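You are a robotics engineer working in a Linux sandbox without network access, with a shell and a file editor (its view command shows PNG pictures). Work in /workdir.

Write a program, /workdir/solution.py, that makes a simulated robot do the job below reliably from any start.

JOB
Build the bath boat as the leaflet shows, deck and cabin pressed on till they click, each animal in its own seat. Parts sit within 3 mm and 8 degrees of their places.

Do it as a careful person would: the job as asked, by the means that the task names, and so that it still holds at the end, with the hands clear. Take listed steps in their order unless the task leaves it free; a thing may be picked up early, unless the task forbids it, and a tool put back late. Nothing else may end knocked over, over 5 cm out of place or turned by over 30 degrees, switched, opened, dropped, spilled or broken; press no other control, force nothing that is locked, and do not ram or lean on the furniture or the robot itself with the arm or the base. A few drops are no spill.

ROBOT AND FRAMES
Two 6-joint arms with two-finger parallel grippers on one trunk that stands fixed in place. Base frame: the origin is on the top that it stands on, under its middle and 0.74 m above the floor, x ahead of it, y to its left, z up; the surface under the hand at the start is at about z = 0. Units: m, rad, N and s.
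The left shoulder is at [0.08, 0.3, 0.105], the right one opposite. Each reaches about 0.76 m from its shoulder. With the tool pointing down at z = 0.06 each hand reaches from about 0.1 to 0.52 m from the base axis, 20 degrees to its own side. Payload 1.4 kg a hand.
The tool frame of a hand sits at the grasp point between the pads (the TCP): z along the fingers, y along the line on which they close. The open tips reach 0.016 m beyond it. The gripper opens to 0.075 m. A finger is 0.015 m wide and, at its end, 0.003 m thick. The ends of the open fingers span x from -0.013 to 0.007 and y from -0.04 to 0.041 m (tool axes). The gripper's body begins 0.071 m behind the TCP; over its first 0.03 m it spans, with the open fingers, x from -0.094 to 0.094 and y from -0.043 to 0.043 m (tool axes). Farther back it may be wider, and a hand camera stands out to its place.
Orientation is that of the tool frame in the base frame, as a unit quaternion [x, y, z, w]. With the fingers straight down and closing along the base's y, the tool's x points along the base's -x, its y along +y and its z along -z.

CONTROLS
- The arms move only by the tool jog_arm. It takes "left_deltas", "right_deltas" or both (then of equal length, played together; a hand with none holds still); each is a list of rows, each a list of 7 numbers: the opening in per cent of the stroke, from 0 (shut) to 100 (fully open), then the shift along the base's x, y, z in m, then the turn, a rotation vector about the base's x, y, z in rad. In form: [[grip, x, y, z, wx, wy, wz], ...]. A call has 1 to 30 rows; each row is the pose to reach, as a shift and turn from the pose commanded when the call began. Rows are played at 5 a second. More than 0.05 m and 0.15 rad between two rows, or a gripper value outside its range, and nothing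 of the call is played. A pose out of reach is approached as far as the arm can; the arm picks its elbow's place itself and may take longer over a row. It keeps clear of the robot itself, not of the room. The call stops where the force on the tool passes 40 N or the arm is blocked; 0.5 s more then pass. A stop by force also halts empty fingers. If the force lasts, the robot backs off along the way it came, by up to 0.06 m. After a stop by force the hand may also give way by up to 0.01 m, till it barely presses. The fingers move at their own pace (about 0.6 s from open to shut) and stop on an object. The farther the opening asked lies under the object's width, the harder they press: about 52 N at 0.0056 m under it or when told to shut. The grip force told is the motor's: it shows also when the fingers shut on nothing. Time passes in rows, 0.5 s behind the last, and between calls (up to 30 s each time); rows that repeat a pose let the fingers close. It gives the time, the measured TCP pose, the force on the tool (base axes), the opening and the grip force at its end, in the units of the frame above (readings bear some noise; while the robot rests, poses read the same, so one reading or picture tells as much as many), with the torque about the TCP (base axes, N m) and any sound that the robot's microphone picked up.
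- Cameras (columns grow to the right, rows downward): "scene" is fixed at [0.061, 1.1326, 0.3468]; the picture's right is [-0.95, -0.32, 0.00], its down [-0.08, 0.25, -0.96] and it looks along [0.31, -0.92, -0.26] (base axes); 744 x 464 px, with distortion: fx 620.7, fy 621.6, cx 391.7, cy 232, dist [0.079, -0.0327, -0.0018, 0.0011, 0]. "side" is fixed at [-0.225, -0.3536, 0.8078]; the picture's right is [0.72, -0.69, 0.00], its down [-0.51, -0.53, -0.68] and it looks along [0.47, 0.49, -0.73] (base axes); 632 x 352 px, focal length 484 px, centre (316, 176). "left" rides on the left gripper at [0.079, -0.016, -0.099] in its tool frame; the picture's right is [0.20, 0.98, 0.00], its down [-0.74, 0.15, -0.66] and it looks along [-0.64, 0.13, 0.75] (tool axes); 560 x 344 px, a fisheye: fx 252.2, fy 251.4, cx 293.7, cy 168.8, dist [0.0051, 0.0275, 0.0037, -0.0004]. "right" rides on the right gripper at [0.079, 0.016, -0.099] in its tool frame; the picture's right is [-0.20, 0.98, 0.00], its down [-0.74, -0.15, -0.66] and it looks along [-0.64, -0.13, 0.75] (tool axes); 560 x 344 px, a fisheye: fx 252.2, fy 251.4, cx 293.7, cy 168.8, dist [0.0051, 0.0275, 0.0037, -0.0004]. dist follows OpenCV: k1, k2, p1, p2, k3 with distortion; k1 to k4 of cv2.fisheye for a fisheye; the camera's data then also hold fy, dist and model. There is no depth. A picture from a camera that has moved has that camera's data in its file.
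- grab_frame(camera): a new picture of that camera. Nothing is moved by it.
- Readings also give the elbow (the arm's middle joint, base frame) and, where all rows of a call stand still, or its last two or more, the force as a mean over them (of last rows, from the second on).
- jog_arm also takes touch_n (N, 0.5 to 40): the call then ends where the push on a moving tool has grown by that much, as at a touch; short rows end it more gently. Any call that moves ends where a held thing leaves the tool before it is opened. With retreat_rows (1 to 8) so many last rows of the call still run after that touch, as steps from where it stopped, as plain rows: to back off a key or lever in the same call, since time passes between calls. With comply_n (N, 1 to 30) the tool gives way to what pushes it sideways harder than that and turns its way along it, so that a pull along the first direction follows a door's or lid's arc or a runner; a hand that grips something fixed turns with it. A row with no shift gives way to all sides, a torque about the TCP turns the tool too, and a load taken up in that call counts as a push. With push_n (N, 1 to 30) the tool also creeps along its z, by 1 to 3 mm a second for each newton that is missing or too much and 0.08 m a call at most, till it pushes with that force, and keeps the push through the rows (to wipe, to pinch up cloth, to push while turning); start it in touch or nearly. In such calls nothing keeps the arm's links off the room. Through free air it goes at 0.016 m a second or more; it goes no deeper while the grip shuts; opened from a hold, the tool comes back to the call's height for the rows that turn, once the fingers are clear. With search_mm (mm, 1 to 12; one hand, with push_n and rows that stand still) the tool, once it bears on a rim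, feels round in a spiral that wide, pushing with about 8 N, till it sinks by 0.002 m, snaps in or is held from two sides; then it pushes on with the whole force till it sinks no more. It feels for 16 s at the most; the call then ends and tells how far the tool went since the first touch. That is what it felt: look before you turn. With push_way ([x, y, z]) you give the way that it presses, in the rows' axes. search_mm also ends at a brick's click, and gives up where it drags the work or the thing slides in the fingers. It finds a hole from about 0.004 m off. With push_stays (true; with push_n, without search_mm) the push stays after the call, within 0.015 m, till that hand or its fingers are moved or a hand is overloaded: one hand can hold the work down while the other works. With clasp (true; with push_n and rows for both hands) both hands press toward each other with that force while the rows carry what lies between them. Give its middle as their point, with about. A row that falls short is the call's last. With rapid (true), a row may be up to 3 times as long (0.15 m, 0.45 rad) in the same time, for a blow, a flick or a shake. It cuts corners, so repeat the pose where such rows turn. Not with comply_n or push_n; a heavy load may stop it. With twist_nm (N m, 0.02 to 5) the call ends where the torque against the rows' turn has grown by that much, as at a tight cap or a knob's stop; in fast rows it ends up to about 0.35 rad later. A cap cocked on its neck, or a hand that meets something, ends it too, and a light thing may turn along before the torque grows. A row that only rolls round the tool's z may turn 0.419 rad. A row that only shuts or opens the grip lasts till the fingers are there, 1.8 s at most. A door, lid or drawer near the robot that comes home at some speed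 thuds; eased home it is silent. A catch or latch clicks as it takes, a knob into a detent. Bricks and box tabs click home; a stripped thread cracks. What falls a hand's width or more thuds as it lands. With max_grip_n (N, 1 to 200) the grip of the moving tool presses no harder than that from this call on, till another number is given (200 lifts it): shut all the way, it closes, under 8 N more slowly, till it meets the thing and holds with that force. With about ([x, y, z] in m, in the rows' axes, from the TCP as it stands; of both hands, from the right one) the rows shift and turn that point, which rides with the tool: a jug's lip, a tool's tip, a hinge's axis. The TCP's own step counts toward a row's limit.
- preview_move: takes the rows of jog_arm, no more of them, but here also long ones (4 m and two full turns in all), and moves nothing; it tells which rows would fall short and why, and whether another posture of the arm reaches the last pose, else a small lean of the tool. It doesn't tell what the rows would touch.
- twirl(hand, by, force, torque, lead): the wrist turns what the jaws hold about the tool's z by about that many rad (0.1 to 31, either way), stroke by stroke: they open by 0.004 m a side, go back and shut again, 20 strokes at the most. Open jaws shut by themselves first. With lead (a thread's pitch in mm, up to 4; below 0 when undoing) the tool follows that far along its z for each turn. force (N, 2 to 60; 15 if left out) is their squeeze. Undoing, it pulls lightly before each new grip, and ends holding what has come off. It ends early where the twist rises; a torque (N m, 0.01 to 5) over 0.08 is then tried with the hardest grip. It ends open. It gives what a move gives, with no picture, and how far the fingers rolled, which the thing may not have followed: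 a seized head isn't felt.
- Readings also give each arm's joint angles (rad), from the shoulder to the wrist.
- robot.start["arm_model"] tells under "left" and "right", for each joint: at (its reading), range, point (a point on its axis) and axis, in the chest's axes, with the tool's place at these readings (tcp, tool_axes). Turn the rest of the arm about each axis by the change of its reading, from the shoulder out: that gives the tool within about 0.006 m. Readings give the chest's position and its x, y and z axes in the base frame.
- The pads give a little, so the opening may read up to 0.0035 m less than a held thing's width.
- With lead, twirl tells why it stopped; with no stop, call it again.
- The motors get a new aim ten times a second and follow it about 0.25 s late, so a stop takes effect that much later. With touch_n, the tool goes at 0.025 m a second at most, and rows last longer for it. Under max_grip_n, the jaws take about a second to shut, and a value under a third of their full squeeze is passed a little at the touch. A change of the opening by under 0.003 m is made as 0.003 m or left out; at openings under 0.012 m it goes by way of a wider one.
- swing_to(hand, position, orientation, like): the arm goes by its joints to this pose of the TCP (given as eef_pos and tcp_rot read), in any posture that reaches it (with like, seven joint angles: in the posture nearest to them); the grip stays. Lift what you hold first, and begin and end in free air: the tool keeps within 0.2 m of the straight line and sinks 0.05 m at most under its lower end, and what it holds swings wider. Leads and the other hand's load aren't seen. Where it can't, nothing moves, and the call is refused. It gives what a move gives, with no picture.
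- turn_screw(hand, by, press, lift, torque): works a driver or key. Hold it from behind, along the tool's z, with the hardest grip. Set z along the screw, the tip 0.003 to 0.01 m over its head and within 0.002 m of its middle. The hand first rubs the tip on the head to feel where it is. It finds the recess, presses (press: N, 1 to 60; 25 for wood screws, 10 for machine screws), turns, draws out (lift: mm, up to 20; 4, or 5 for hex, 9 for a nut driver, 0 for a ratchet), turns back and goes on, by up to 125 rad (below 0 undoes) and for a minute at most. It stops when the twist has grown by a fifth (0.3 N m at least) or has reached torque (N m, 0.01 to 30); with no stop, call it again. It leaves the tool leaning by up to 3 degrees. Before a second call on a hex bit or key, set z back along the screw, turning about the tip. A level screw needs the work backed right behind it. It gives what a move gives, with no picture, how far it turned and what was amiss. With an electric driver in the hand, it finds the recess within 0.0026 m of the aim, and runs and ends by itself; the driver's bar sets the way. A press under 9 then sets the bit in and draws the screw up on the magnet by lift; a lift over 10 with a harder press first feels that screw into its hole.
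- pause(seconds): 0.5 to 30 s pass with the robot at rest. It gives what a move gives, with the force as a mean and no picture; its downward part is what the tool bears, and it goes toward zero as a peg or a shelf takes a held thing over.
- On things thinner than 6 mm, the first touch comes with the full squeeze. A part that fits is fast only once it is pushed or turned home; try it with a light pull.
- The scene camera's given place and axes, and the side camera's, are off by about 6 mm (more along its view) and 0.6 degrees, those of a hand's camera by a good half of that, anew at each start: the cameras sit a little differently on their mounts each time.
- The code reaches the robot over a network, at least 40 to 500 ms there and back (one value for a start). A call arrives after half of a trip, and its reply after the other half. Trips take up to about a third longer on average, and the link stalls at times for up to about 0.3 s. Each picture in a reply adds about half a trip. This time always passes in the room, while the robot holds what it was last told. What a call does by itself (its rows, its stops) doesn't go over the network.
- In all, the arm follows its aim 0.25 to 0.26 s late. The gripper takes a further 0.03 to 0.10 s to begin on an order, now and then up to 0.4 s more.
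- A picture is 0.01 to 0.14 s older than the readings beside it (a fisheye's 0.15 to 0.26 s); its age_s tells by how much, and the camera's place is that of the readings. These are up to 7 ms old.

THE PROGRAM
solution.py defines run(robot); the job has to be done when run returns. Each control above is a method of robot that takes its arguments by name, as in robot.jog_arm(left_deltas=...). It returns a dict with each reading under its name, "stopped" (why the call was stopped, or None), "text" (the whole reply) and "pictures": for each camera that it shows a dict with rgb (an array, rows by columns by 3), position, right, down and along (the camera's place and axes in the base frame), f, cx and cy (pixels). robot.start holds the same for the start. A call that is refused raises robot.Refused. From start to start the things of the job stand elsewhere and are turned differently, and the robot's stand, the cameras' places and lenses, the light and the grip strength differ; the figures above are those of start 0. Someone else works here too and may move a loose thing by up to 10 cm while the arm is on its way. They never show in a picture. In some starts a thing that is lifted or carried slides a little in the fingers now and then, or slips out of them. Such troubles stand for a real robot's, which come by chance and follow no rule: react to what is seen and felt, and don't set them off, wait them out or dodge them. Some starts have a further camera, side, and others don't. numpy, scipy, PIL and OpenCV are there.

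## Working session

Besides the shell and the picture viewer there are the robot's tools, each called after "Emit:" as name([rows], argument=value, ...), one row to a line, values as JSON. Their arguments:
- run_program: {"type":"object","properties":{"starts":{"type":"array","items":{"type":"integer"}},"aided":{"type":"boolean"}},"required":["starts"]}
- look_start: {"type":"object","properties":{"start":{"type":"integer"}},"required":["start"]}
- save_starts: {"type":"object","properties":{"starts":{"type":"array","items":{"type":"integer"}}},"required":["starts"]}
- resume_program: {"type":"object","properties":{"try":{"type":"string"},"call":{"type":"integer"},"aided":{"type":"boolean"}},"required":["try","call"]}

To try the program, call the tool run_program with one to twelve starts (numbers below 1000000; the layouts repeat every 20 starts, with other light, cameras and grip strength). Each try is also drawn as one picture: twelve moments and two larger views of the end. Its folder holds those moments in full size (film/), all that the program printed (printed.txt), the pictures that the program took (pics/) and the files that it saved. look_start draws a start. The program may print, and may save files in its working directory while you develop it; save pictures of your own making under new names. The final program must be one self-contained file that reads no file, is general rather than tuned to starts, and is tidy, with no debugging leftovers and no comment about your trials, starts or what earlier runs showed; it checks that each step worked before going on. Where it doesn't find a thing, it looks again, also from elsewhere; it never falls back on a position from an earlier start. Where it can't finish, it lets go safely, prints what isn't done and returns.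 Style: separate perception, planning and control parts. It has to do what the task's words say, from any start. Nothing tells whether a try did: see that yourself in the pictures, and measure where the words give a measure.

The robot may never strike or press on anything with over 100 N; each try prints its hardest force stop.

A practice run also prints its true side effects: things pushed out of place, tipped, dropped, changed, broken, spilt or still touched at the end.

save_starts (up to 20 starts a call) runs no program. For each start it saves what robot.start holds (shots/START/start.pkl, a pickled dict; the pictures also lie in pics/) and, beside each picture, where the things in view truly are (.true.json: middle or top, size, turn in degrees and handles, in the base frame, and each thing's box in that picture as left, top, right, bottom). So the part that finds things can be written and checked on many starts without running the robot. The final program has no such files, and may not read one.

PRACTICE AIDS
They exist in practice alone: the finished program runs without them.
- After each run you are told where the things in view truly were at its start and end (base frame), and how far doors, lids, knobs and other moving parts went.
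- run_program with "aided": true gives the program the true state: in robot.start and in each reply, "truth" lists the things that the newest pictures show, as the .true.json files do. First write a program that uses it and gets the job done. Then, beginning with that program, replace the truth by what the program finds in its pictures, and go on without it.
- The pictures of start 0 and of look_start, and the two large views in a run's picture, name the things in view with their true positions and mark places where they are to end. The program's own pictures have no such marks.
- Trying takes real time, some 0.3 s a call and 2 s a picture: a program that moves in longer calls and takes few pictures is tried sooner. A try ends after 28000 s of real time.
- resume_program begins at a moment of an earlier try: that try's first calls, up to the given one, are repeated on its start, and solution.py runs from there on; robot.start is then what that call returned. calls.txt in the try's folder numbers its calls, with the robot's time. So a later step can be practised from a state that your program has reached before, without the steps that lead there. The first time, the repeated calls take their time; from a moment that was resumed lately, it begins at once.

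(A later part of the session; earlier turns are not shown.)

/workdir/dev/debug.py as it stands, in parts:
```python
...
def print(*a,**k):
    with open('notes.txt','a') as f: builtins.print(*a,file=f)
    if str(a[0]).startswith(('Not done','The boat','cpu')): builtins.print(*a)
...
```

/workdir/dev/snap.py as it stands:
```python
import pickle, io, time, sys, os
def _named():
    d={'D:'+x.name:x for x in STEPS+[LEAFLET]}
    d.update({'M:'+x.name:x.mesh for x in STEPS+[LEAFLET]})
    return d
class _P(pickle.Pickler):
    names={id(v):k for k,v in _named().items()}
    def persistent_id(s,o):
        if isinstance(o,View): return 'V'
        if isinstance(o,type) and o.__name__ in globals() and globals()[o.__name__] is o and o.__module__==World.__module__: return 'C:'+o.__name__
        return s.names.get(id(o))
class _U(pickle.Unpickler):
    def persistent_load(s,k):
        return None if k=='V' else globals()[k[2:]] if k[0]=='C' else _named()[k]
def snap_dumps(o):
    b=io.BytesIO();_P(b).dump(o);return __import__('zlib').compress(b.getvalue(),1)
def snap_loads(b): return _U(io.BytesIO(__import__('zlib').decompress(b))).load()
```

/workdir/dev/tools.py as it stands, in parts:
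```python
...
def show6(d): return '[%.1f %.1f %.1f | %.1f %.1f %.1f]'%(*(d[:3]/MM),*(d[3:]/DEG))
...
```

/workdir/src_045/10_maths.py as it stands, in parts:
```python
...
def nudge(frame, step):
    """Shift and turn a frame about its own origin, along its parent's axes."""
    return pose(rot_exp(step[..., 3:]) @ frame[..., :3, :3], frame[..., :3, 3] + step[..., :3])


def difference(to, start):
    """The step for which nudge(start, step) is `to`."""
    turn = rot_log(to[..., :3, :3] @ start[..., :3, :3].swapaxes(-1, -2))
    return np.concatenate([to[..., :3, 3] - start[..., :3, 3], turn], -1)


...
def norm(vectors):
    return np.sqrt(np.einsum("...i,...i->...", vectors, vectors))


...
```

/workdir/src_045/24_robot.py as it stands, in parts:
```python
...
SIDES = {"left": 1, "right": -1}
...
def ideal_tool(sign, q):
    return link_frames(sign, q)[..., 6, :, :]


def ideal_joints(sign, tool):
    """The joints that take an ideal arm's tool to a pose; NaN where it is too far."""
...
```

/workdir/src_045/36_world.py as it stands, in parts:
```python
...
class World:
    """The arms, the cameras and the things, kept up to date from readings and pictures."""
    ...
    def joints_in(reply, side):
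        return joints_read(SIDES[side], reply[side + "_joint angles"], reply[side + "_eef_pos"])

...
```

View /workdir/runs/046_start243/film.png

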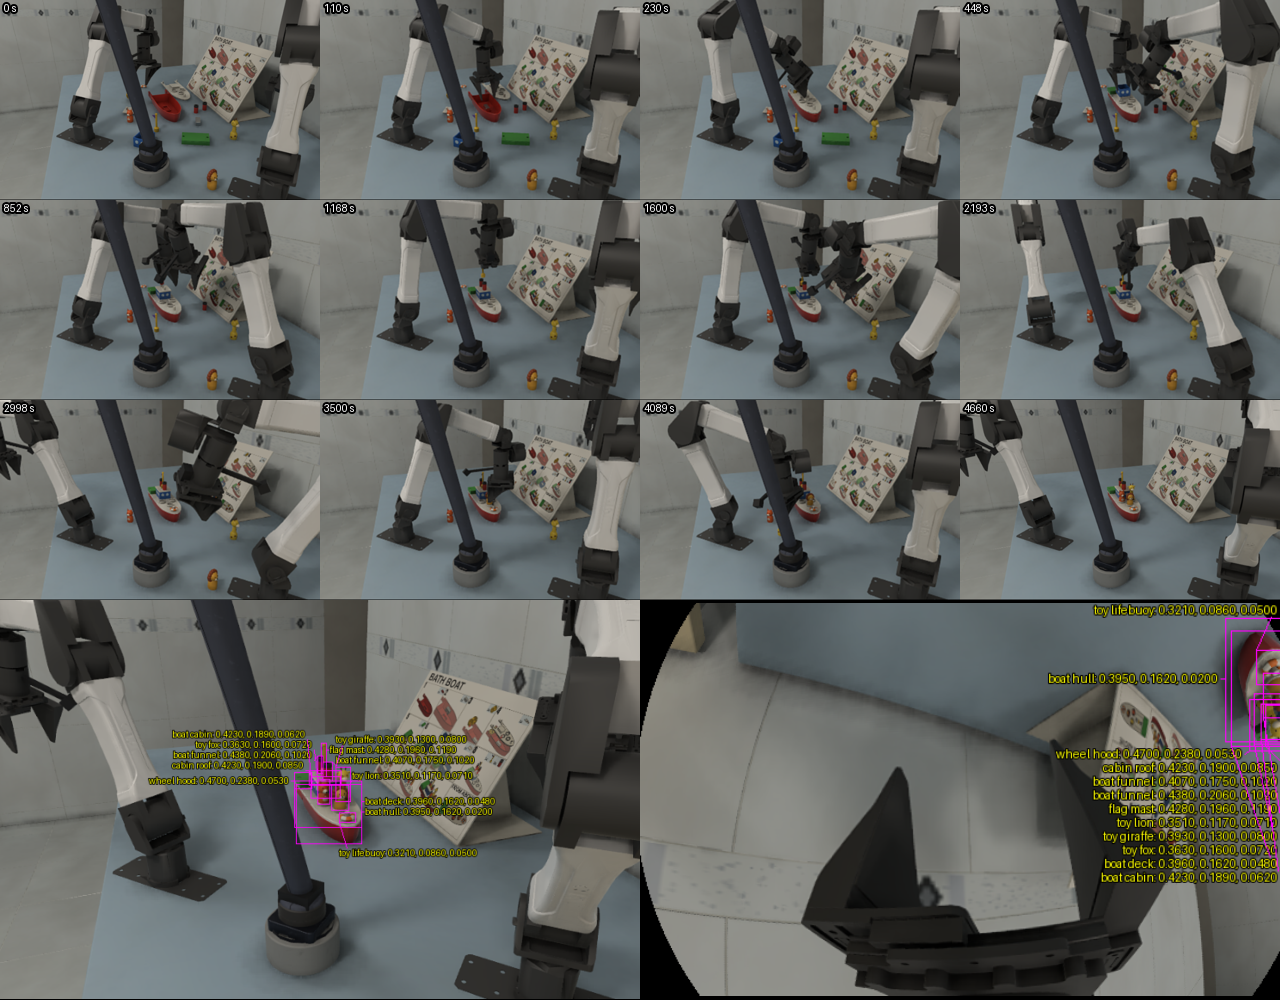

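```bash
cd /workdir; cat src/50_driver.py; grep -n "class ArmModel" -A75 src/32_belief.py
```

```text
# ======================================================================================
# Control: the motors
# ======================================================================================


class Setback(Exception):
    """Something didn't go as planned; the step is taken up again from what is then seen."""

    def __init__(self, reason, gravity=1):
        super().__init__(reason)
        self.gravity = gravity


MISHAPS = (Setback, ValueError, IndexError, RuntimeError, cv2.error)  # with what a poor picture can lead to


class Driver:
    """Moves the arms through joint readings, commanding each joint ahead by its friction."""

    FRICTION = np.array([5.4, 7.6, 11.5, 1, 3.5, 9.3]) / 1000  # how far a joint trails its command
    LOAD_FRICTION = np.array([0, 1.36, 0, 6.5, 6.2, 0]) / 1000  # and how much more for each N m on it
    SAG = np.array([0, -2, -1.7, -8.5, 7.5, 0]) / 1000  # how far it trails whichever way it runs
    STIFFNESS = np.array([80, 80, 80, 10, 10, 10])  # N m / rad
    RUN_UP = np.array([9, 20, 18, 18, 12, 9]) / 1000  # how far a joint must run to stop as expected
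    TOUCH = 13  # N; an upward force on an open hand that friction doesn't account for

    def __init__(self, robot, world):
        self.robot, self.world = robot, world
        self.commands = {side: arm.joints for side, arm in world.arms.items()}
        self.grips = dict.fromkeys(SIDES, 100.0)
        self.ways = {side: np.zeros(6) for side in SIDES}  # the way in which each joint is driven
        self.runs = {side: np.ones(6) for side in SIDES}  # the same in the last approach
        self.sags = dict.fromkeys(SIDES, self.SAG)  # as learnt in this posture
        self.practice = dict.fromkeys(SIDES, 0)  # from how many approaches
        self.reply, self.heard = robot.start, ""

    def friction(self, arm):
        return self.FRICTION + self.LOAD_FRICTION * np.abs(arm.torques)

    def lead(self, arm, ways):
        """How far ahead of its goal each joint is commanded when it runs a given way."""
        return self.sags[arm.side] + ways * self.friction(arm)

    def look(self, camera):
        return self.world.observe(camera, self.robot.grab_frame(camera=camera)["pictures"][camera])

    def send(self, arm, commands):
        """Play joint commands; a stop before their end is a setback."""
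        if np.isnan(commands).any():
            raise Setback("a pose is out of reach")
        rows = [self.commands[arm.side]]
        for command in commands:
            rows += list(self._steps(arm.sign, rows[-1], command))
        for begin in range(0, len(rows) - 1, 20):
            played = np.array(rows[begin:begin + 21])
            tools = ideal_tool(arm.sign, played)
            deltas = np.c_[np.full(len(tools) - 1, self.grips[arm.side]), difference(tools[1:], tools[0])]
            try:
                self.reply = self.robot.jog_arm(**{arm.side + "_deltas": deltas.tolist()})
            except self.robot.Refused as refusal:
                raise Setback(f"a move of the {arm.side} arm was refused") from refusal
            self.heard += str(self.reply.get("heard", ""))
            self._keep_track(arm, played, tools)
            self._check(arm, played[-1])

    def _keep_track(self, arm, rows, tools):
        """Work out what the arms are now commanded to, also where a move didn't run to its end."""
        self.commands[arm.side] = rows[-1]
        short = re.search(r"row (\d+): .*short by ([\d.]+) m and ([\d.]+) rad", self.reply["text"])
        if self.reply["stopped"]:
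            self.commands = {side: World.joints_in(self.reply, side) for side in SIDES}
        elif short:
            last, joints = int(short[1]), World.joints_in(self.reply, arm.side)
            step = norm(difference(tools[last], tools[last - 1]).reshape(2, 3)) @ (1, 0.2)
            lack = min((float(short[2]) + 0.2 * float(short[3])) / (step + 1e-9), 1)
            self.commands[arm.side] = np.clip(rows[last] + lack * (rows[last - 1] - rows[last]),
                                              joints + self.lead(arm, -1.5), joints + self.lead(arm, 1.5))
        self.world.read(self.reply, self.commands)

    def _check(self, arm, asked):
        """Make sure that a move has ended as it should."""
        if arm.held and arm.width < arm.grip - 3 * MM:
            raise Setback(f"the {arm.held.name} has slipped out")
        if self.reply["stopped"]:
            raise Setback(f"the {arm.side} arm was stopped")
        if self.grips[arm.side] > 0 and self.reply[arm.side + "_wrist_force"][2] > self.TOUCH:
            arm.balks.append(arm.joints)
            raise Setback(f"the {arm.side} hand has come down on something")
        if np.abs(asked - self.commands[arm.side]).max() > 0.02:
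            arm.balks.append(arm.joints)
            raise Setback(f"the {arm.side} arm fell short", 0.5)

    @staticmethod
    def _steps(sign, start, end):
        for count in itertools.count(2):
            rows = np.linspace(start, end, count)
            tools = ideal_tool(sign, rows)
            steps = difference(tools[1:], tools[:-1])
            if norm(steps[:, :3]).max() < 0.042 and norm(steps[:, 3:]).max() < 0.125:
                return rows[1:]

    def follow(self, arm, rows):
        """Move through rows of readings."""
        ways, commands = self.ways[arm.side], []
        for step, row in zip(np.diff(rows, axis=0, prepend=arm.joints[None]), rows):
            ways[:] = np.where(np.abs(step) > 1e-4, np.sign(step), ways)
            commands.append(row + self.lead(arm, ways))
        self.send(arm, commands + commands[-1:])

    def travel(self, arm, goal, floor):
        """Go to a posture round all that is in the way. Tells whether there was a way."""
        room = Room.as_it_is(self.world, arm)
        for margin in (0.02, 0.012, 0.006, 0.003) if np.isfinite(goal).all() else ():
            route = room.route(arm.joints, goal, floor * margin / 0.02, margin)
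            if route is not None:
                self.sags[arm.side], self.practice[arm.side] = self.SAG, 0
                self.follow(arm, np.concatenate([np.linspace(a, b, int(norm((b - a) * JOINT_PACE) / 0.04) + 2)[1:]
                                                 for a, b in zip(route, route[1:])]))
                return True
        return False

    @staticmethod
    def line(arm, start, end, shares, ways):
        """The readings that take the tool along a straight line."""
        step = difference(end, start)
        return np.array([arm.fine_joints_for(nudge(start, share * step), ways) for share in shares])

    def glide(self, arm, end):
        """Move the tool in a straight line from where it is."""
        count = int(norm(end[:3, 3] - arm.frame[:3, 3]) / 0.007) + 2
        shares = np.r_[0, 0.02, np.linspace(0, 1, count)[1:]]
        rows = self.line(arm, arm.frame, end, shares, arm.drive)
        self.follow(arm, (rows - np.outer(1 - shares, rows[0] - arm.joints))[1:])

    def approach(self, arm, start, end, straight=0.0, learn=True):
        """Ease from `start` to `end`, each joint running one way, and learn from where it stops.

        Joints that have little to do take a run-up, which is over `straight` before the end.
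        """
        side, length = arm.side, norm(end[:3, 3] - start[:3, 3])
        rates = (arm.joints_for(end) - arm.joints_for(start)) / length
        self.runs[side] = ways = np.where(np.abs(rates) > 0.15, np.sign(rates), self.runs[side])
        times = np.linspace(0, 1, int(length / 0.007) + 7)
        shares = times ** 2 * (3 - 2 * times)
        rows = self.line(arm, start, end, shares, ways)
        run_up = np.maximum(self.RUN_UP - ways * (rows[-1] - rows[0]), 0)
        rows -= np.outer(np.maximum(1 - shares / (1 - straight / length), 0), ways * run_up)
        rows = ways * np.minimum.accumulate((ways * rows)[::-1])[::-1]
        count = int(norm(start[:3, 3] - arm.frame[:3, 3]) / 0.008) + 1
        back = self.line(arm, arm.frame, start, np.arange(1, count) / count, -ways).reshape(-1, 6)
        self.ways[side] = ways.copy()
        self.send(arm, [*(back + self.lead(arm, -ways * (np.abs(rates) > 0.15))),
                        *(rows[0] + self.lead(arm, share * ways) for share in (-1, -1, 0.5)),
                        *(np.r_[rows[1:], rows[-1:]] + self.lead(arm, ways))])
        if learn:
            self.practice[side] += 1
            overrun = np.clip(arm.joints - rows[-1], -0.02, 0.02)
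            note("overrun", (overrun * 1000).round(), ways, show6(joint_twists(arm.sign, arm.links) @ overrun))
            chance = np.clip(overrun, -0.006, 0.006) * min(1 - 1 / (1 + self.practice[side]), 0.65)
            self.sags[side] = self.sags[side] - overrun + chance

    def carry_on(self, arm, start, end):
        """Go on along the line of the last approach, into touch or not."""
        ways = self.runs[arm.side]
        count = int(norm(end[:3, 3] - start[:3, 3]) / 0.002) + 2
        rows = self.line(arm, start, end, np.r_[np.linspace(0, 1, count)[1:], 1, 1], ways)
        self.send(arm, rows + self.lead(arm, ways))

    def press(self, arm, point, force):
        """Bear straight down through a point, commanding each joint ahead by its share of the load."""
        load = -force * UP
        torques = np.r_[load, np.cross(point - arm.links[6, :3, 3], load)] @ joint_twists(arm.sign, arm.links)
        bend = torques / self.STIFFNESS
        goal = arm.joints + bend + self.lead(arm, np.clip(bend / self.friction(arm), -1, 1))
        self.send(arm, [*np.linspace(self.commands[arm.side], goal, 4)[1:], goal, goal])

    def relax(self, arm):
        """Stop pressing, and stay."""
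        self.ways[arm.side] = np.zeros(6)
        self.send(arm, np.linspace(self.commands[arm.side], arm.joints + self.lead(arm, 0), 3)[1:])

    def set_fingers(self, arm, width):
        self.grips[arm.side] = float(np.clip(100 * width / STROKE, 0, 100))
        self.send(arm, [self.commands[arm.side]])
94:class ArmModel:
95-    """Where an arm truly is for given motor readings; its frame is that of the tool.
96-
97-    Its errors are the foot's pose, each joint's zero, each joint's yield under the arm's weight,
98-    and a slop of the tool that changes with the posture.
99-    """
100-
101-    FOOT, ZERO, YIELD, SLOP = (slice(6 * k, 6 * k + 6) for k in range(4))
102-    USUAL = np.r_[10, 0, -3, 0, -15, 0, 0, 7, 0, 45, 0, 0, 0, 0.8, 0, 10, 14, 0, np.zeros(6)] / 1000
103-    DOUBT = np.r_[10, 6, 5, 10, 15, 10, 10, 12, 12, 40, 35, 50, 0, 1, 1, 5, 6, 0,
104-                  0.5, 0.5, 0.5, 2.5, 2.5, 2.5] / 1000
105-    BACKLASH = np.array([-3.2, -1.2, -0.2, -0.6, -0.9, -0.9]) / 1000
106-
107-    def __init__(self, belief, side, joints, width):
108-        self.belief, self.side, self.sign = belief, side, SIDES[side]
109-        self.errors = self.USUAL.copy()
110-        self.span = belief.enrol(self, np.diag(self.DOUBT ** 2))
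111-        self.joints, self.drive, self.width = joints, np.zeros(6), width
112-        self.held, self.grip = None, 0.0  # the part between the fingers, and their opening on it
113-        self.balks = []  # postures beyond which it would not go
114-        self.correct(0)
115-
116-    def correct(self, step):
117-        self.errors = self.errors + step
118-        self.foot = nudge(shift(*foot_of(self.sign)[:2, 3]), self.errors[self.FOOT])
119-        self.placing = self.foot @ shift(*-foot_of(self.sign)[:2, 3])
120-        self.torques = gravity_torques(self.sign, self.joints)
121-        self.bend = self.bend_at(self.torques, self.drive)
122-        self.links = self.placing @ link_frames(self.sign, self.joints + self.bend)
123-        self.frame = nudge(self.links[6], self.errors[self.SLOP])
124-
125-    def bend_at(self, torques, drive):
126-        return self.errors[self.ZERO] + self.errors[self.YIELD] * torques + self.BACKLASH * drive
127-
128-    def jacobian(self):
129-        twists = joint_twists(self.sign, self.links)
130-        result = np.zeros((6, len(self.belief.cov)))
131-        result[:, self.span] = np.c_[lever(np.eye(3), self.frame[:3, 3] - self.foot[:3, 3]),
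132-                                     twists, twists * self.torques, np.eye(6)]
133-        return result
134-
135-    def read(self, joints, drive):
136-        """Take new readings, with the way in which each motor is being driven (-1 to 1)."""
137-        kept = math.exp(-norm(joints - self.joints) / 0.5 - norm(drive - self.drive) / 25)
138-        slop = slice(self.span.stop - 6, self.span.stop)
139-        self.belief.restate(slop, kept * np.eye(len(self.belief.cov))[slop],
140-                            (1 - kept ** 2) * np.diag(self.DOUBT[self.SLOP] ** 2))
141-        self.errors[self.SLOP] *= kept
142-        self.joints, self.drive = joints, drive
143-        self.correct(0)
144-
145-    def links_at(self, joints):
146-        """The true frames of the links and the tool for other readings, or a stack of them."""
147-        return self.placing @ link_frames(self.sign, joints + self.bend)
148-
149-    def joints_for(self, tool):
150-        """The readings at which the tool has a pose, or a stack of them; NaN out of reach."""
151-        joints = ideal_joints(self.sign, invert(self.placing) @ tool) - self.bend
152-        return np.where(np.all((joints > JOINT_LOW) & (joints < JOINT_HIGH), -1)[..., None],
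153-                        joints, np.nan)
154-
155-    def fine_joints_for(self, tool, drive):
156-        """The same for one pose, with the yield and the backlash that the arm will have there."""
157-        bare = nudge(tool, -self.errors[self.SLOP])
158-        true = ideal_joints(self.sign, invert(self.placing) @ bare)
159-        return true - self.bend_at(gravity_torques(self.sign, true - self.bend), drive)
160-
```

```bash
cd /workdir/dev; sed -n 150,260p ../runs/046_start243/notes.txt | cut -c1-200
```

```text
    == cabin cabin l w48 tilt0 r0.21 c0.1
    #147 l t316 0.8s fits:cab4,hul6,mas6,gir5,fox4
    overrun [  9.   1. -20.  20.  20.  -7.] [ 1.  1.  1. -1.  1.  1.] [1.5 0.4 4.0 | 0.6 -1.0 -0.9]
    #149 l t319 0.2s fits:cab4,mas5,gir5,fox5
    pick error [6.4 0.6 42.6 | 1.2 2.2 1.0]
    overrun [ 10.  -4. -20.  20.  20.   6.] [ 1.  1.  1. -1.  1.  1.] [1.8 -1.0 4.8 | 0.3 -1.1 -0.2]
    #151 l t323 0.3s fits:cab5,gir5,mas7
    pick error [1.5 0.2 11.4 | 1.0 1.3 0.4]
    overrun [  3.  -2. -20.  20.   9.  -2.] [ 1.  1.  1. -1.  1.  1.] [1.4 -1.1 4.7 | 0.1 -0.5 -0.3]
    #153 l t327 0.2s fits:cab5,gir5,mas6
    pick error [0.2 0.0 8.0 | 0.7 0.4 0.6]
    overrun [  3.  -6. -11.  20.   5.   4.] [ 1.  1.  1. -1.  1.  1.] [-0.2 0.9 3.6 | 0.3 -0.2 0.0]
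    #155 l t332 0.1s fits:cab5,gir5,mas7
    pick error [1.3 1.5 3.3 | 0.5 0.3 0.3]
    width 0.0472 0.047799999999999995
    #158 l t335 0.2s fits:cab5,gir5,mas6
    in hand [-1.2 -0.1 2.9 | 0.6 0.1 -0.2]
    #160 l t340 0.6s fits:dec4,hoo3,cab5,roo5,fox5,lif4,lea7
    overrun [ 15.  20. -20.  20.  20.   4.] [ 1.  1.  1. -1.  1.  1.] [-0.8 -2.0 -2.4 | 1.4 0.8 -0.6]
    #162 l t343 0.4s fits:dec4,cab4,roo5,fox5,lif4,lea4
    overrun [  7.   4. -20.  20.  20.   5.] [ 1.  1.  1. -1.  1.  1.] [0.1 0.9 2.9 | 1.2 -0.0 -0.1]
    #164 l t347 0.4s fits:dec4,hoo5,cab4,roo5,fox5,lif5,lea7
    hover [-3.9 2.5 17.5 | -0.4 2.0 -0.5] [0.2 0.2 0.2 | 0.3 0.3 0.3]
    overrun [  4.   2. -20.  20.  12.   1.] [ 1.  1.  1. -1.  1.  1.] [-0.1 0.4 3.8 | 0.7 -0.0 -0.2]
    #166 l t351 0.4s fits:dec4,hoo5,cab4,roo5,fox5,lea7
    hover [-2.0 4.7 14.9 | 0.3 1.2 -0.4] [0.2 0.2 0.2 | 0.3 0.3 0.3]
    overrun [ -1.   0. -20.  20.   5.  -2.] [ 1.  1.  1. -1.  1.  1.] [0.3 1.4 4.7 | 0.3 -0.0 -0.0]
    #168 l t354 0.4s fits:dec4,hoo4,cab4,roo5,fox5,lea7
    hover [-2.2 3.6 10.8 | 0.4 0.8 -0.3] [0.2 0.2 0.2 | 0.3 0.3 0.3]
    overrun [  2.  -2. -17.   3.   2.   1.] [ 1.  1.  1. -1.  1.  1.] [3.3 -1.2 4.4 | -0.1 -0.9 -0.0]
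    #170 l t358 0.4s fits:dec4,hoo8,cab4,roo5,fox5,lea7
    hover [-0.2 4.6 6.5 | 0.6 0.7 -0.3] [0.2 0.2 0.2 | 0.3 0.3 0.3]
    #173 l t363 0.3s fits:dec4,hoo8,cab4,roo5,fox5,lea6
    enter [1.0 1.2 -0.7 | -0.0 0.3 -0.4] 5.53
    #175 l t365 0.3s fits:dec3,hoo5,cab4,roo5,fox5,lea7
    overrun [-1.  0. -2. -2.  0. -2.] [ 1.  1.  1. -1.  1.  1.] [1.0 0.0 0.3 | -0.0 -0.2 -0.1]
    #177 l t369 0.3s fits:dec4,hoo8,cab4,roo5,fox5,lea6
    hover [1.2 0.3 3.1 | -0.2 0.2 -0.3] [0.2 0.2 0.2 | 0.3 0.3 0.3]
    overrun [ 2. -3. -2.  0.  2.  1.] [ 1.  1.  1. -1.  1.  1.] [0.4 -0.4 1.6 | 0.1 -0.3 -0.0]
    #179 l t373 0.4s fits:dec4,hoo8,cab4,roo5,fox5,lea7
    hover [1.1 1.0 3.9 | 0.0 0.4 -0.4] [0.2 0.2 0.2 | 0.3 0.3 0.3]
    overrun [ 1. -3. -4.  6. -1.  2.] [ 1.  1.  1. -1.  1.  1.] [-0.6 -0.6 1.9 | -0.1 -0.0 0.0]
    #181 l t376 0.4s fits:dec4,hoo8,cab4,roo5,fox5,lea6
    hover [2.7 0.6 4.4 | -0.1 0.0 -0.3] [0.2 0.2 0.2 | 0.3 0.3 0.3]
    overrun [ -1.   1. -12.   8.  -2.  -2.] [ 1.  1.  1. -1.  1.  1.] [1.1 -0.1 2.6 | -0.2 -0.1 -0.0]
    #183 l t380 0.4s fits:dec4,hoo8,cab4,roo5,fox5,lea7
    hover [0.9 1.7 5.1 | 0.0 0.1 -0.4] [0.2 0.2 0.2 | 0.3 0.3 0.3]
    #186 l t386 0.4s fits:dec4,hoo8,cab4,roo5,fox5,lea6
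    enter [2.8 -1.1 0.7 | -0.2 0.0 -0.2] 8.39
    #190 r t395 0.9s fits:dec4,cab5,roo4,mas7,fox5
    #191 l t395 0.4s fits:dec4,hoo5,cab4,roo5,fox5,lea7
    overrun [ 0. -2.  4. -3. -5.  2.] [ 1.  1.  1. -1.  1.  1.] [-0.4 -0.8 -0.2 | -0.3 0.0 0.1]
    #193 l t399 0.4s fits:dec4,hoo8,cab4,roo5,fox5,lea7
    hover [2.6 0.6 3.3 | -0.1 -0.0 -0.2] [0.2 0.2 0.2 | 0.2 0.2 0.2]
    overrun [-0.  1. -0.  0. -2. -0.] [ 1.  1.  1. -1.  1.  1.] [-0.0 -0.3 -0.3 | -0.1 0.1 -0.0]
    #195 l t403 0.3s fits:dec4,hoo8,cab4,roo5,fox5,lea6
    hover [2.6 0.2 1.6 | -0.2 -0.1 -0.4] [0.2 0.2 0.2 | 0.2 0.2 0.2]
    overrun [-2. -3.  9. -4. -2. -3.] [ 1.  1.  1. -1.  1.  1.] [-1.1 0.8 -1.1 | -0.1 0.1 -0.1]
    #197 l t407 0.3s fits:dec4,hoo8,cab4,roo5,fox5,lea6
    hover [1.6 -0.5 1.7 | -0.1 -0.0 -0.5] [0.2 0.2 0.2 | 0.2 0.2 0.2]
    overrun [-2.  1.  2. -3. -2. -1.] [ 1.  1.  1. -1.  1.  1.] [0.4 0.3 -0.6 | -0.1 0.0 0.1]
    #199 l t411 0.3s fits:dec4,hoo8,cab4,roo5,fox5,lea6
    hover [0.8 0.7 2.0 | -0.1 0.0 -0.2] [0.2 0.2 0.2 | 0.2 0.2 0.2]
    #202 l t416 0.4s fits:dec4,hoo8,cab4,roo5,fox5,lea6
    enter [2.6 -0.7 0.6 | -0.1 0.2 -0.5] 8.78
    #204 l t418 0.3s fits:dec4,hoo5,cab4,roo5,fox5,lea7
    overrun [  1.   6. -11.   8.   2.   1.] [ 1.  1.  1. -1.  1.  1.] [0.7 -0.2 0.6 | 0.2 0.1 -0.0]
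    #206 l t422 0.4s fits:dec4,hoo8,cab4,roo5,fox5,lea6
    hover [1.7 0.3 3.6 | -0.5 0.0 -0.3] [0.2 0.2 0.2 | 0.2 0.2 0.2]
    overrun [ 1. -0.  3. -3.  3. -0.] [ 1.  1.  1. -1.  1.  1.] [-0.1 -0.0 -0.8 | 0.2 -0.0 -0.1]
    #208 l t426 0.3s fits:dec4,hoo8,cab4,roo5,fox5,lea6
    hover [1.3 0.4 1.6 | -0.2 0.2 -0.4] [0.2 0.2 0.2 | 0.2 0.2 0.2]
    overrun [ 1. -1. -2.  3.  2.  4.] [ 1.  1.  1. -1.  1.  1.] [-0.1 -0.1 0.8 | 0.1 -0.0 0.1]
    #210 l t430 0.4s fits:dec4,hoo8,cab4,roo5,fox5,lea6
    hover [1.5 1.0 3.3 | -0.2 0.2 -0.2] [0.2 0.2 0.2 | 0.2 0.2 0.2]
    overrun [-0. -3.  9. -4.  2. -1.] [ 1.  1.  1. -1.  1.  1.] [-0.9 0.8 -1.1 | 0.1 0.0 -0.0]
    #212 l t433 0.4s fits:dec4,hoo8,cab4,roo5,fox5,lea6
    hover [2.0 -0.8 1.6 | -0.2 0.1 -0.4] [0.2 0.2 0.2 | 0.2 0.2 0.2]
    #215 l t439 0.4s fits:dec4,hoo8,cab4,roo5,fox5,lea6
    enter [1.1 1.2 -0.8 | -0.1 0.3 -0.2] 6.51
    #217 l t441 0.3s fits:dec3,hoo5,cab4,roo5,fox5,lea7
    overrun [ 2. -1. -1. -4.  3.  2.] [ 1.  1.  1. -1.  1.  1.] [1.0 -0.5 0.3 | 0.1 -0.3 0.0]
    #219 l t445 0.3s fits:dec4,hoo8,cab4,roo5,fox5,lea6
    hover [1.1 0.8 3.2 | -0.2 0.4 -0.2] [0.2 0.2 0.2 | 0.2 0.2 0.2]
    overrun [-1.  3. -6.  5.  1.  0.] [ 1.  1.  1. -1.  1.  1.] [0.5 0.3 0.7 | 0.1 0.1 0.0]
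    #221 l t448 0.4s fits:dec4,hoo8,cab4,roo5,fox5,lea6
    hover [0.9 0.4 3.3 | -0.2 0.1 -0.2] [0.2 0.2 0.2 | 0.2 0.2 0.2]
    overrun [ 2.  0. -3.  1.  1.  0.] [ 1.  1.  1. -1.  1.  1.] [0.2 -0.7 0.6 | 0.0 -0.1 -0.1]
    #223 l t452 0.3s fits:dec4,hoo8,cab4,roo5,fox5,lea6
    hover [2.1 1.4 3.1 | -0.1 0.2 -0.5] [0.2 0.2 0.2 | 0.2 0.2 0.2]
    overrun [2. 0. 3. 1. 1. 0.] [ 1.  1.  1. -1.  1.  1.] [-1.2 -0.5 -0.8 | 0.1 0.2 -0.1]
    #225 l t456 0.4s fits:dec4,hoo8,cab4,roo5,fox5,lea6
    hover [3.1 0.0 1.4 | -0.3 -0.0 -0.5] [0.2 0.2 0.2 | 0.2 0.2 0.2]
    #228 l t462 0.4s fits:dec4,hoo8,cab4,roo5,fox5,lea6
    enter [0.5 0.1 -5.5 | 0.1 -0.0 -0.1] 1.3
    home [1.0 0.5 1.7 | 0.1 -0.0 -0.2] 7.52 
    press 8 [-0.2 -0.7 0.1 | -0.0 0.1 -0.1] [0.57, -0.13, 12.08] [0.06, 0.03, 0.01] 
    press 13 [0.1 -0.6 -1.1 | 0.5 0.3 -0.0] [0.94, 0.05, 17.18] [0.08, 0.12, -0.01] 
    press 18 [-0.8 -1.1 -2.9 | 0.6 0.3 0.1] [3.85, -1.07, 22.32] [0.32, 0.63, -0.03] snap
    #236 l t472 0.6s fits:dec4,cab4,hoo6,roo5,fox5,lea7
    seated True [-0.1 -0.2 0.6 | -0.1 -0.0 -0.0]
    == roof roof l w54 tilt10 r0.22 c0.9
    #242 l t491 0.9s fits:roo5,dec4,hul5,hoo6,cab6,fox5,mas6,lio6,lif5
    overrun [ -7. -20. -20.  20. -11. -13.] [ 1.  1.  1. -1.  1.  1.] [2.1 -0.3 9.0 | -0.7 -1.2 -0.4]
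    recovered hull [-1.0 0.9 -1.0 | -0.1 0.1 0.2]
    #244 l t495 1.0s fits:roo5,dec5,hul4,hoo6,cab8,fox5,mas6,lio5,lif4
    pick error [6.1 7.4 48.9 | 1.9 1.8 0.8]
    overrun [ -2. -20.  -6.  10.  -4.  -5.] [ 1.  1.  1. -1.  1.  1.] [1.1 -0.3 5.4 | -0.3 -0.9 -0.2]
    #246 l t500 0.8s fits:roo5,hul5,hoo6,fox5,lio6,mas7
    pick error [1.9 0.9 5.4 | 0.7 0.9 0.4]
    overrun [ -3. -12.  -4.   5.  -5.  -3.] [ 1.  1.  1. -1.  1.  1.] [1.1 -0.4 3.2 | -0.4 -0.6 -0.0]
```

```bash
cd /workdir/dev; ls ../runs/046_start243 | head -20; sed -n 72,82p ../runs/046_start243/calls.txt | cut -c1-420; cat debug.py; cat load.py
```

```text
calls.txt
film
film.png
log.pkl
notes.txt
pics
printed.txt
snap
solution.py
72 175.9 s jog_arm
73 175.9 s grab_frame
74 178.9 s jog_arm
75 179.9 s jog_arm
76 181.4 s jog_arm
77 182.6 s jog_arm
78 187.3 s jog_arm
79 189.8 s jog_arm
80 189.9 s grab_frame
81 193.2 s jog_arm
82 193.2 s grab_frame
np.set_printoptions(precision=4,suppress=True,linewidth=170)
import builtins
def print(*a,**k):
    with open('notes.txt','a') as f: builtins.print(*a,file=f)
    if str(a[0]).startswith(('Not done','The boat','cpu')): builtins.print(*a)
class _Log:
    def __init__(s,robot):
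        s._r=robot;s.start=robot.start;s.Refused=robot.Refused;s.n=0;s.truth=None;s.log=[];s.t=0
    def __getattr__(s,name):
        def call(**kw):
            r=getattr(s._r,name)(**kw);s.n+=1;s.truth=r.get('truth',s.truth);s.t=r.get('time_s',s.t)
            s.log.append((s.n,name,kw,{k:v for k,v in r.items() if k!='pictures'}));return r
        return call
_observe=World.observe
def _obs(w,name,pic):
    os.makedirs('snap',exist_ok=True)
    votes=w.table.points;w.table.points=None;lv=w.leaflet_views,w.recent;w.leaflet_views=w.recent=[]
    open('snap/%03d_%s.pkl'%(LOG.n,name),'wb').write(snap_dumps((w,name,{k:v for k,v in pic.items() if k!='rgb'},LOG.truth)));w.table.points=votes;w.leaflet_views,w.recent=lv
    miss=set(w.missing);t=time.process_time();k=_observe(w,name,pic)
    print('    #%d %s t%.0f %.1fs fits:%s%s%s%s'%(LOG.n,name[0],LOG.t,time.process_time()-t,','.join('%s%d'%(x.name.split()[-1][:3],f.support*10) for x,f in k.fits.items()),
        ' DENIED '+','.join(x.name for x in k.denied) if k.denied else '',' NEW '+','.join(x.name for x in miss-set(w.missing)) if miss-set(w.missing) else '',
        ' LOST '+','.join(x.name for x in set(w.missing)-miss) if set(w.missing)-miss else ''),flush=True)
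    return k
World.observe=_obs
_run=run
def run(robot):
    global LOG
    LOG=_Log(robot)
    try: _run(LOG)
    finally:
        pickle.dump(LOG.log,open('log.pkl','wb'));print('cpu',round(time.process_time()),'calls',LOG.n,'rss',__import__('resource').getrusage(0).ru_maxrss//1024)
import os
os.environ.setdefault('OPENBLAS_NUM_THREADS','1')
import pickle,json,glob,time,sys
def _load(*files):
    for f in files: exec(compile(open(f if f[0]=='/' else '/workdir/'+f).read(),f,'exec'),globals())
_load(*sorted(glob.glob('/workdir/src/*.py')))
np.set_printoptions(precision=4,suppress=True,linewidth=170)
_load('dev/tools.py','dev/snap.py')
```

```bash
cd /workdir/dev; cat > t102.py <<'EOF'
from load import *
L=pickle.load(open('/workdir/runs/%s/log.pkl'%sys.argv[1],'rb'))
a,b=map(int,sys.argv[2:4])
for n,name,kw,r in L:
    if a<=n<=b and name=='jog_arm':
        k=next(iter(kw));d=np.array(kw[k]);s=k.split('_')[0]
        print(n,k,len(d),'last',d[-1].round(4),'\n   pos',r[s+'_eef_pos'],'F',r[s+'_wrist_force'],'stopped',r['stopped'],'\n   ',r['text'].split('time_s')[0][:600])
EOF
python3 t102.py 046_start243 72 79
```

```text
72 left_deltas 16 last [83.4667  0.0016 -0.0008  0.0001 -0.0017  0.0062 -0.0009] 
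   pos [0.6473, 0.2351, 0.0427] F [-7.5, 0.3, -2.2] stopped None 
    
74 left_deltas 16 last [83.4667  0.0027 -0.0005 -0.0028 -0.0009  0.0132  0.0001] 
   pos [0.6319, 0.2438, 0.0475] F [7.1, -1.1, 1.7] stopped stopped in row 11 (left hand): the force on the tool passed its limit at 40 N (the readings are from after the stop); the commanded pose is now the measured one 
    
75 left_deltas 2 last [83.4667 -0.0006  0.0002  0.0002  0.0012 -0.0007  0.002 ] 
   pos [0.6332, 0.2437, 0.048] F [7.6, 0.9, 1.7] stopped None 
    
76 left_deltas 5 last [83.4667 -0.0015  0.0078  0.0312 -0.0004 -0.0445 -0.0043] 
   pos [0.6337, 0.2491, 0.0773] F [5.7, -0.2, 0.4] stopped None 
    
77 right_deltas 2 last [100.       0.0024  -0.0013   0.0011  -0.0073  -0.0123  -0.0022] 
   pos [0.2603, -0.304, 0.1542] F [-0.3, 0.0, -0.5] stopped None 
    
78 left_deltas 1 last [83.4667  0.      0.      0.      0.      0.      0.    ] 
   pos [0.6336, 0.2494, 0.0778] F [6.6, -0.1, 0.4] stopped None 
    
79 left_deltas 9 last [83.4667 -0.0027  0.0112 -0.0216 -0.115  -0.1038 -0.0091] 
   pos [0.6318, 0.2609, 0.082] F [2.0, 0.0, 1.3] stopped None 
    
```

```bash
cd /workdir/dev; cat > t103.py <<'EOF'
# t103.py RUN a b side: the robot's summed commands against its readings
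from load import *
L=pickle.load(open('/workdir/runs/%s/log.pkl'%sys.argv[1],'rb'))
a,b=map(int,sys.argv[2:4]);s=sys.argv[4]
cmd=None
for n,name,kw,r in L:
    if name!='jog_arm' or s+'_deltas' not in kw:
        if cmd is None and s+'_eef_pos' in r: cmd=ideal_tool(SIDES[s],World.joints_in(r,s))
        continue
    d=np.array(kw[s+'_deltas']);j=World.joints_in(r,s);m=ideal_tool(SIDES[s],j)
    if cmd is None: cmd=m;continue
    rows=np.array([nudge(cmd,x[1:]) for x in d]);cmd=rows[-1]
    if r['stopped']: cmd=m
    if a<=n<=b:
        print(n,len(d),'meas-cmd',show6(difference(m,cmd)),'j',j.round(3),'cj',ideal_joints(SIDES[s],cmd).round(3))
        if len(sys.argv)>5: print(ideal_joints(SIDES[s],rows).round(3));print(r['text'][-700:])
EOF
python3 t103.py 046_start243 60 100 left; python3 t103.py 046_start243 79 79 left v; grep -n "JOINT_LOW\|JOINT_HIGH" ../src/24_robot.py; grep -n "def ideal_joints" -A32 ../src/24_robot.py
```

```text
60 7 meas-cmd [-2.1 -3.1 19.9 | -1.8 -0.6 -0.1] j [0.091 0.622 1.276 1.168 1.585 0.897] cj [0.095 0.654 1.301 1.125 1.617 0.901]
61 2 meas-cmd [-6.9 -3.5 7.1 | -1.5 0.9 -0.0] j [0.089 0.62  1.276 1.169 1.585 0.895] cj [0.09  0.638 1.272 1.142 1.612 0.894]
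62 1 meas-cmd [-6.9 -3.4 7.2 | -1.5 0.9 0.0] j [0.089 0.62  1.276 1.169 1.585 0.895] cj [0.09  0.638 1.272 1.142 1.612 0.894]
63 6 meas-cmd [-4.0 -2.7 12.4 | -1.6 -0.7 -0.2] j [0.092 0.618 1.18  1.248 1.585 0.897] cj [0.095 0.652 1.172 1.238 1.611 0.902]
65 1 meas-cmd [-4.8 -2.5 11.1 | -1.6 -0.3 -0.2] j [0.091 0.623 1.178 1.253 1.583 0.897] cj [0.095 0.652 1.172 1.238 1.611 0.902]
66 18 meas-cmd [-9.3 2.4 10.2 | 0.8 2.1 1.4] j [ 0.034  0.952  0.711  1.007  1.251 -0.658] cj [ 0.031  0.955  0.759  0.925  1.227 -0.676]
68 11 meas-cmd [-5.6 -1.6 19.0 | 0.4 0.5 -0.5] j [ 0.044  0.975  0.705  0.985  1.237 -0.654] cj [ 0.039  0.984  0.768  0.902  1.233 -0.648]
70 13 meas-cmd [-5.0 -0.7 15.7 | 0.4 0.9 -0.6] j [ 0.059  1.07   0.599  0.961  1.237 -0.644] cj [ 0.056  1.061  0.685  0.865  1.235 -0.634]
72 16 meas-cmd [-4.6 -0.8 17.0 | 0.5 0.7 -0.6] j [ 0.06   1.106  0.523  1.004  1.236 -0.644] cj [ 0.057  1.09   0.626  0.9    1.233 -0.633]
74 16 meas-cmd [0.0 0.0 0.0 | 0.0 0.0 0.0] j [ 0.046  1.08   0.536  1.072  1.234 -0.654] cj [ 0.046  1.08   0.536  1.072  1.234 -0.654]
75 2 meas-cmd [2.0 -0.3 0.3 | -0.1 -0.5 -0.1] j [ 0.046  1.069  0.557  1.052  1.234 -0.654] cj [ 0.047  1.069  0.556  1.062  1.236 -0.652]
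76 5 meas-cmd [3.9 -2.7 -1.6 | -0.0 -0.8 0.3] j [ 0.037  1.004  0.579  1.049  1.234 -0.661] cj [ 0.032  1.005  0.565  1.078  1.229 -0.671]
78 1 meas-cmd [3.9 -2.4 -1.1 | -0.0 -0.8 0.3] j [ 0.037  1.003  0.579  1.049  1.234 -0.661] cj [ 0.032  1.005  0.565  1.078  1.229 -0.671]
79 9 meas-cmd [4.7 -2.1 24.8 | 0.3 -2.7 0.7] j [-0.019  0.77   1.059  0.66   1.112 -0.653] cj [-0.026  0.808  1.071  0.665  1.096 -0.668]
81 12 meas-cmd [-0.8 3.0 19.2 | -0.1 -2.0 0.2] j [-0.003  0.787  1.063  0.63   1.11  -0.646] cj [ 0.003  0.834  1.042  0.639  1.113 -0.645]
83 16 meas-cmd [0.7 0.9 21.3 | -0.2 -2.5 -0.2] j [ 0.023  0.836  1.093  0.564  1.108 -0.63 ] cj [ 0.026  0.889  1.065  0.582  1.114 -0.626]
85 17 meas-cmd [-0.7 1.0 20.5 | -0.2 -1.9 -0.1] j [ 0.023  0.849  1.082  0.589  1.108 -0.63 ] cj [ 0.026  0.9    1.057  0.595  1.112 -0.627]
87 1 meas-cmd [0.4 0.9 20.9 | -0.2 -2.2 -0.1] j [ 0.023  0.85   1.08   0.585  1.108 -0.63 ] cj [ 0.026  0.9    1.057  0.595  1.112 -0.627]
88 8 meas-cmd [3.0 1.7 19.6 | -0.3 -3.2 -0.0] j [ 0.024  0.84   0.965  0.703  1.108 -0.628] cj [ 0.028  0.891  0.928  0.744  1.114 -0.626]
90 16 meas-cmd [2.3 -0.7 7.2 | 0.5 -0.9 -0.2] j [ 0.22  -0.094  2.115  0.386  1.236 -0.449] cj [ 0.214 -0.089  2.135  0.371  1.226 -0.442]
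92 4 meas-cmd [-0.7 1.4 10.5 | 0.2 -2.4 -0.3] j [ 0.292  0.063  1.905  0.423  1.279 -0.379] cj [ 0.29   0.099  1.89   0.437  1.269 -0.367]
94 4 meas-cmd [1.4 -1.2 6.6 | 0.9 -0.3 1.0] j [ 0.222 -0.085  2.11   0.391  1.258 -0.433] cj [ 0.205 -0.08   2.133  0.37   1.223 -0.449]
95 12 meas-cmd [4.2 0.6 19.3 | 0.2 -2.5 0.1] j [ 0.224 -0.07   2.142  0.344  1.248 -0.435] cj [ 0.222 -0.035  2.169  0.322  1.234 -0.43 ]
97 12 meas-cmd [4.2 2.6 18.5 | 0.3 -2.6 0.2] j [ 0.213 -0.05   2.18   0.314  1.225 -0.445] cj [ 0.216 -0.01   2.201  0.292  1.213 -0.436]
99 14 meas-cmd [5.0 2.1 18.6 | 0.2 -2.6 -0.0] j [ 0.209 -0.039  2.175  0.311  1.216 -0.449] cj [ 0.214 -0.001  2.198  0.29   1.209 -0.436]
79 9 meas-cmd [4.7 -2.1 24.8 | 0.3 -2.7 0.7] j [-0.019  0.77   1.059  0.66   1.112 -0.653] cj [-0.026  0.808  1.071  0.665  1.096 -0.668]
[[ 0.025  0.907  0.646  1.05   1.229 -0.649]
 [ 0.019  0.839  0.703  1.054  1.221 -0.645]
 [ 0.014  0.77   0.761  1.058  1.213 -0.642]
 [ 0.013  0.735  0.84   0.955  1.197 -0.635]
 [ 0.006  0.764  0.879  0.906  1.18  -0.647]
 [-0.     0.793  0.917  0.858  1.164 -0.659]
 [-0.013  0.801  0.994  0.761  1.13  -0.663]
 [-0.026  0.808  1.071  0.665  1.096 -0.668]
 [-0.026  0.808  1.071  0.665  1.096 -0.668]]
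0, 0.0, 1.3]
left_wrist_torque: [0.02, 0.09, 0.05]
left_width: 0.063
left_grip_force: 0.1
left_joint angles: [-0.019, 0.77, 0.0, 1.059, 0.66, 1.112, -0.653]
left_elbow: [0.264, 0.304, 0.2941]
right_eef_pos: [0.2605, -0.304, 0.1544]
right_tcp_rot: [0.15, 0.977, -0.021, 0.149]
right_wrist_force: [0.9, -0.1, 0.4]
right_wrist_torque: [-0.01, 0.01, 0.0]
right_width: 0.075
right_grip_force: 0.0
right_joint angles: [-0.012, -0.374, 0.0, 2.0, 1.223, 1.655, 0.281]
right_elbow: [-0.016, -0.2989, 0.3509]
left joints allow a turn about the tool's z of: [1.396, -2.793]
chest position: [-0.0, -0.0, 0.1049]
chest axes: [[1.0, 0.0, 0.0], [0.0, 1.0, 0.0], [0.0, 0.0, 1.0]]
stops so far: 1, the hardest at 40 N
8:JOINT_LOW = np.array([-2.583, -1.535, 0.035, -1.535, 0.035, -2.059])
9:JOINT_HIGH = np.array([3.019, 2.059, 3.054, 1.535, 3.106, 2.059])
70:def ideal_joints(sign, tool):
71-    """The joints that take an ideal arm's tool to a pose; NaN where it is too far."""
72-    wrist = tool[..., :3, 3] - tool[..., :3, :3] @ WRIST_TO_TOOL - foot_of(sign)[:3, 3]
73-    bearing = np.arctan2(wrist[..., 1], wrist[..., 0])
74-    turn = rot_z(-bearing) @ tool[..., :3, :3] @ DOWN
75-    pitch = np.arctan2(turn[..., 0, 2], turn[..., 2, 2])
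76-    out = norm(wrist[..., :2]) - 0.02 + WRIST_DROP * np.sin(pitch)
77-    up = wrist[..., 2] + WRIST_DROP * np.cos(pitch)
78-    lower_arm = math.hypot(FOREARM, ELBOW_RISE)
79-    cosine = (out ** 2 + up ** 2 - UPPER_ARM ** 2 - lower_arm ** 2) / (2 * UPPER_ARM * lower_arm)
80-    bend = np.arccos(np.where(np.abs(cosine) < 1, cosine, np.nan))
81-    shoulder = np.arctan2(out, up) - np.arctan2(lower_arm * np.sin(bend),
82-                                                UPPER_ARM + lower_arm * cosine)
83-    elbow = bend + math.atan2(ELBOW_RISE, FOREARM)
84-    return np.stack([-sign * bearing, shoulder, elbow, wrap(pitch + np.pi - shoulder - elbow),
85-                     np.pi / 2 - sign * np.arcsin(np.clip(turn[..., 1, 2], -1, 1)),
86-                     sign * np.arctan2(turn[..., 1, 0], turn[..., 1, 1])], -1)
87-
88-
89-def joint_twists(sign, frames):
90-    """How each joint moves and turns the tool: a 6 x 6 matrix with a column for each."""
91-    axes = np.array([-sign * frames[1, :3, 2], frames[2, :3, 1], frames[3, :3, 1],
92-                     frames[4, :3, 1], sign * frames[5, :3, 0], -sign * frames[6, :3, 2]])
93-    pivots = frames[[1, 2, 3, 4, 5, 5], :3, 3]
94-    return np.c_[np.cross(axes, frames[6, :3, 3] - pivots), axes].T
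95-
96-
97-def gravity_torques(sign, q):
98-    """The torque (N m) that the arm's own weight puts on each joint."""
99-    frames = link_frames(sign, q)
100-    twists, tool = joint_twists(sign, frames), frames[6, :3, 3]
101-    shoulder, elbow, forearm_end, wrist = frames[2:6, :3, 3]
102-    loads = [((shoulder + elbow) / 2, 1.4), ((elbow + forearm_end) / 2, 1.0),
```

```bash
cd /workdir/dev; cat > t104.py <<'EOF'
# first approaches after a travel: how far off they end
import glob,sys,re,numpy as np
rows=[]
for f in sorted(sum((glob.glob('/workdir/runs/%s_start*/notes.txt'%b) for b in sys.argv[1:]),[])):
    first=False;stop=False;mine=[]
    for l in open(f):
        t=l.split()
        if not t: continue
        if 'stopped' in l or 'fell short' in l or 'refused' in l: stop=True
        if t[0]=='==' or l.strip().startswith('in hand'): first=True
        if t[0]=='overrun' and first:
            first=False;v=np.array([float(x) for x in re.findall(r'-?\d+\.\d*',l)]);
            rows.append((stop,np.linalg.norm(v[12:15]),np.linalg.norm(v[15:18]),abs(v[:6]).max()));mine.append(rows[-1])
    m=np.array(mine)
    if len(m) and m[:,0].any(): s=m[m[:,0]>0];print(f.split('/')[3],'after a stop:',s[:,1].round().astype(int)[:24])
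a=np.array(rows)
for s in (0,1):
    b=a[a[:,0]==s];print(s,len(b),[np.percentile(b[:,k],[50,90,97,99,100]).round(1) for k in (1,2,3)])
EOF
python3 t104.py 026 027 028 029 030 031 032 033 035 043 044 045 046
```

```text
026_start131 after a stop: [1 3 1 0 3 2 3 2]
026_start143 after a stop: [2 2 2 2 3 6 8 7 7 3 4 3 3 4 6 6]
029_start168 after a stop: [1 2 2 2 1 1 3 1]
030_start163 after a stop: [1 3 1 3 2 1 3 2 2 1]
030_start169 after a stop: [3 2 2 3 2 1]
030_start177 after a stop: [3 4 7 1 2 2 4 3 1 2 3 3 2 2 1 2 2 2 1 2 1 1 2 4]
043_start228 after a stop: [1 0 1 2 1 2 2 2]
043_start231 after a stop: [3 2 1 2 3 3 2 1]
045_start10003 after a stop: [2 3 2 2 3 4 4 3 3]
046_start243 after a stop: [10 12  9 10  4  3  9  3 11  4 10  6  8 13 11 10  4  8  9  3  9  9  3 10]
0 1806 [array([ 1.8,  3.2,  4.4,  7.6, 11.7]), array([0.5, 0.9, 1.1, 1.4, 1.8]), array([ 8., 14., 20., 20., 20.])]
1 179 [array([ 3. ,  9.1, 11.1, 12.4, 13.1]), array([0.6, 1.9, 2.1, 2.2, 2.3]), array([13., 20., 20., 20., 20.])]
```

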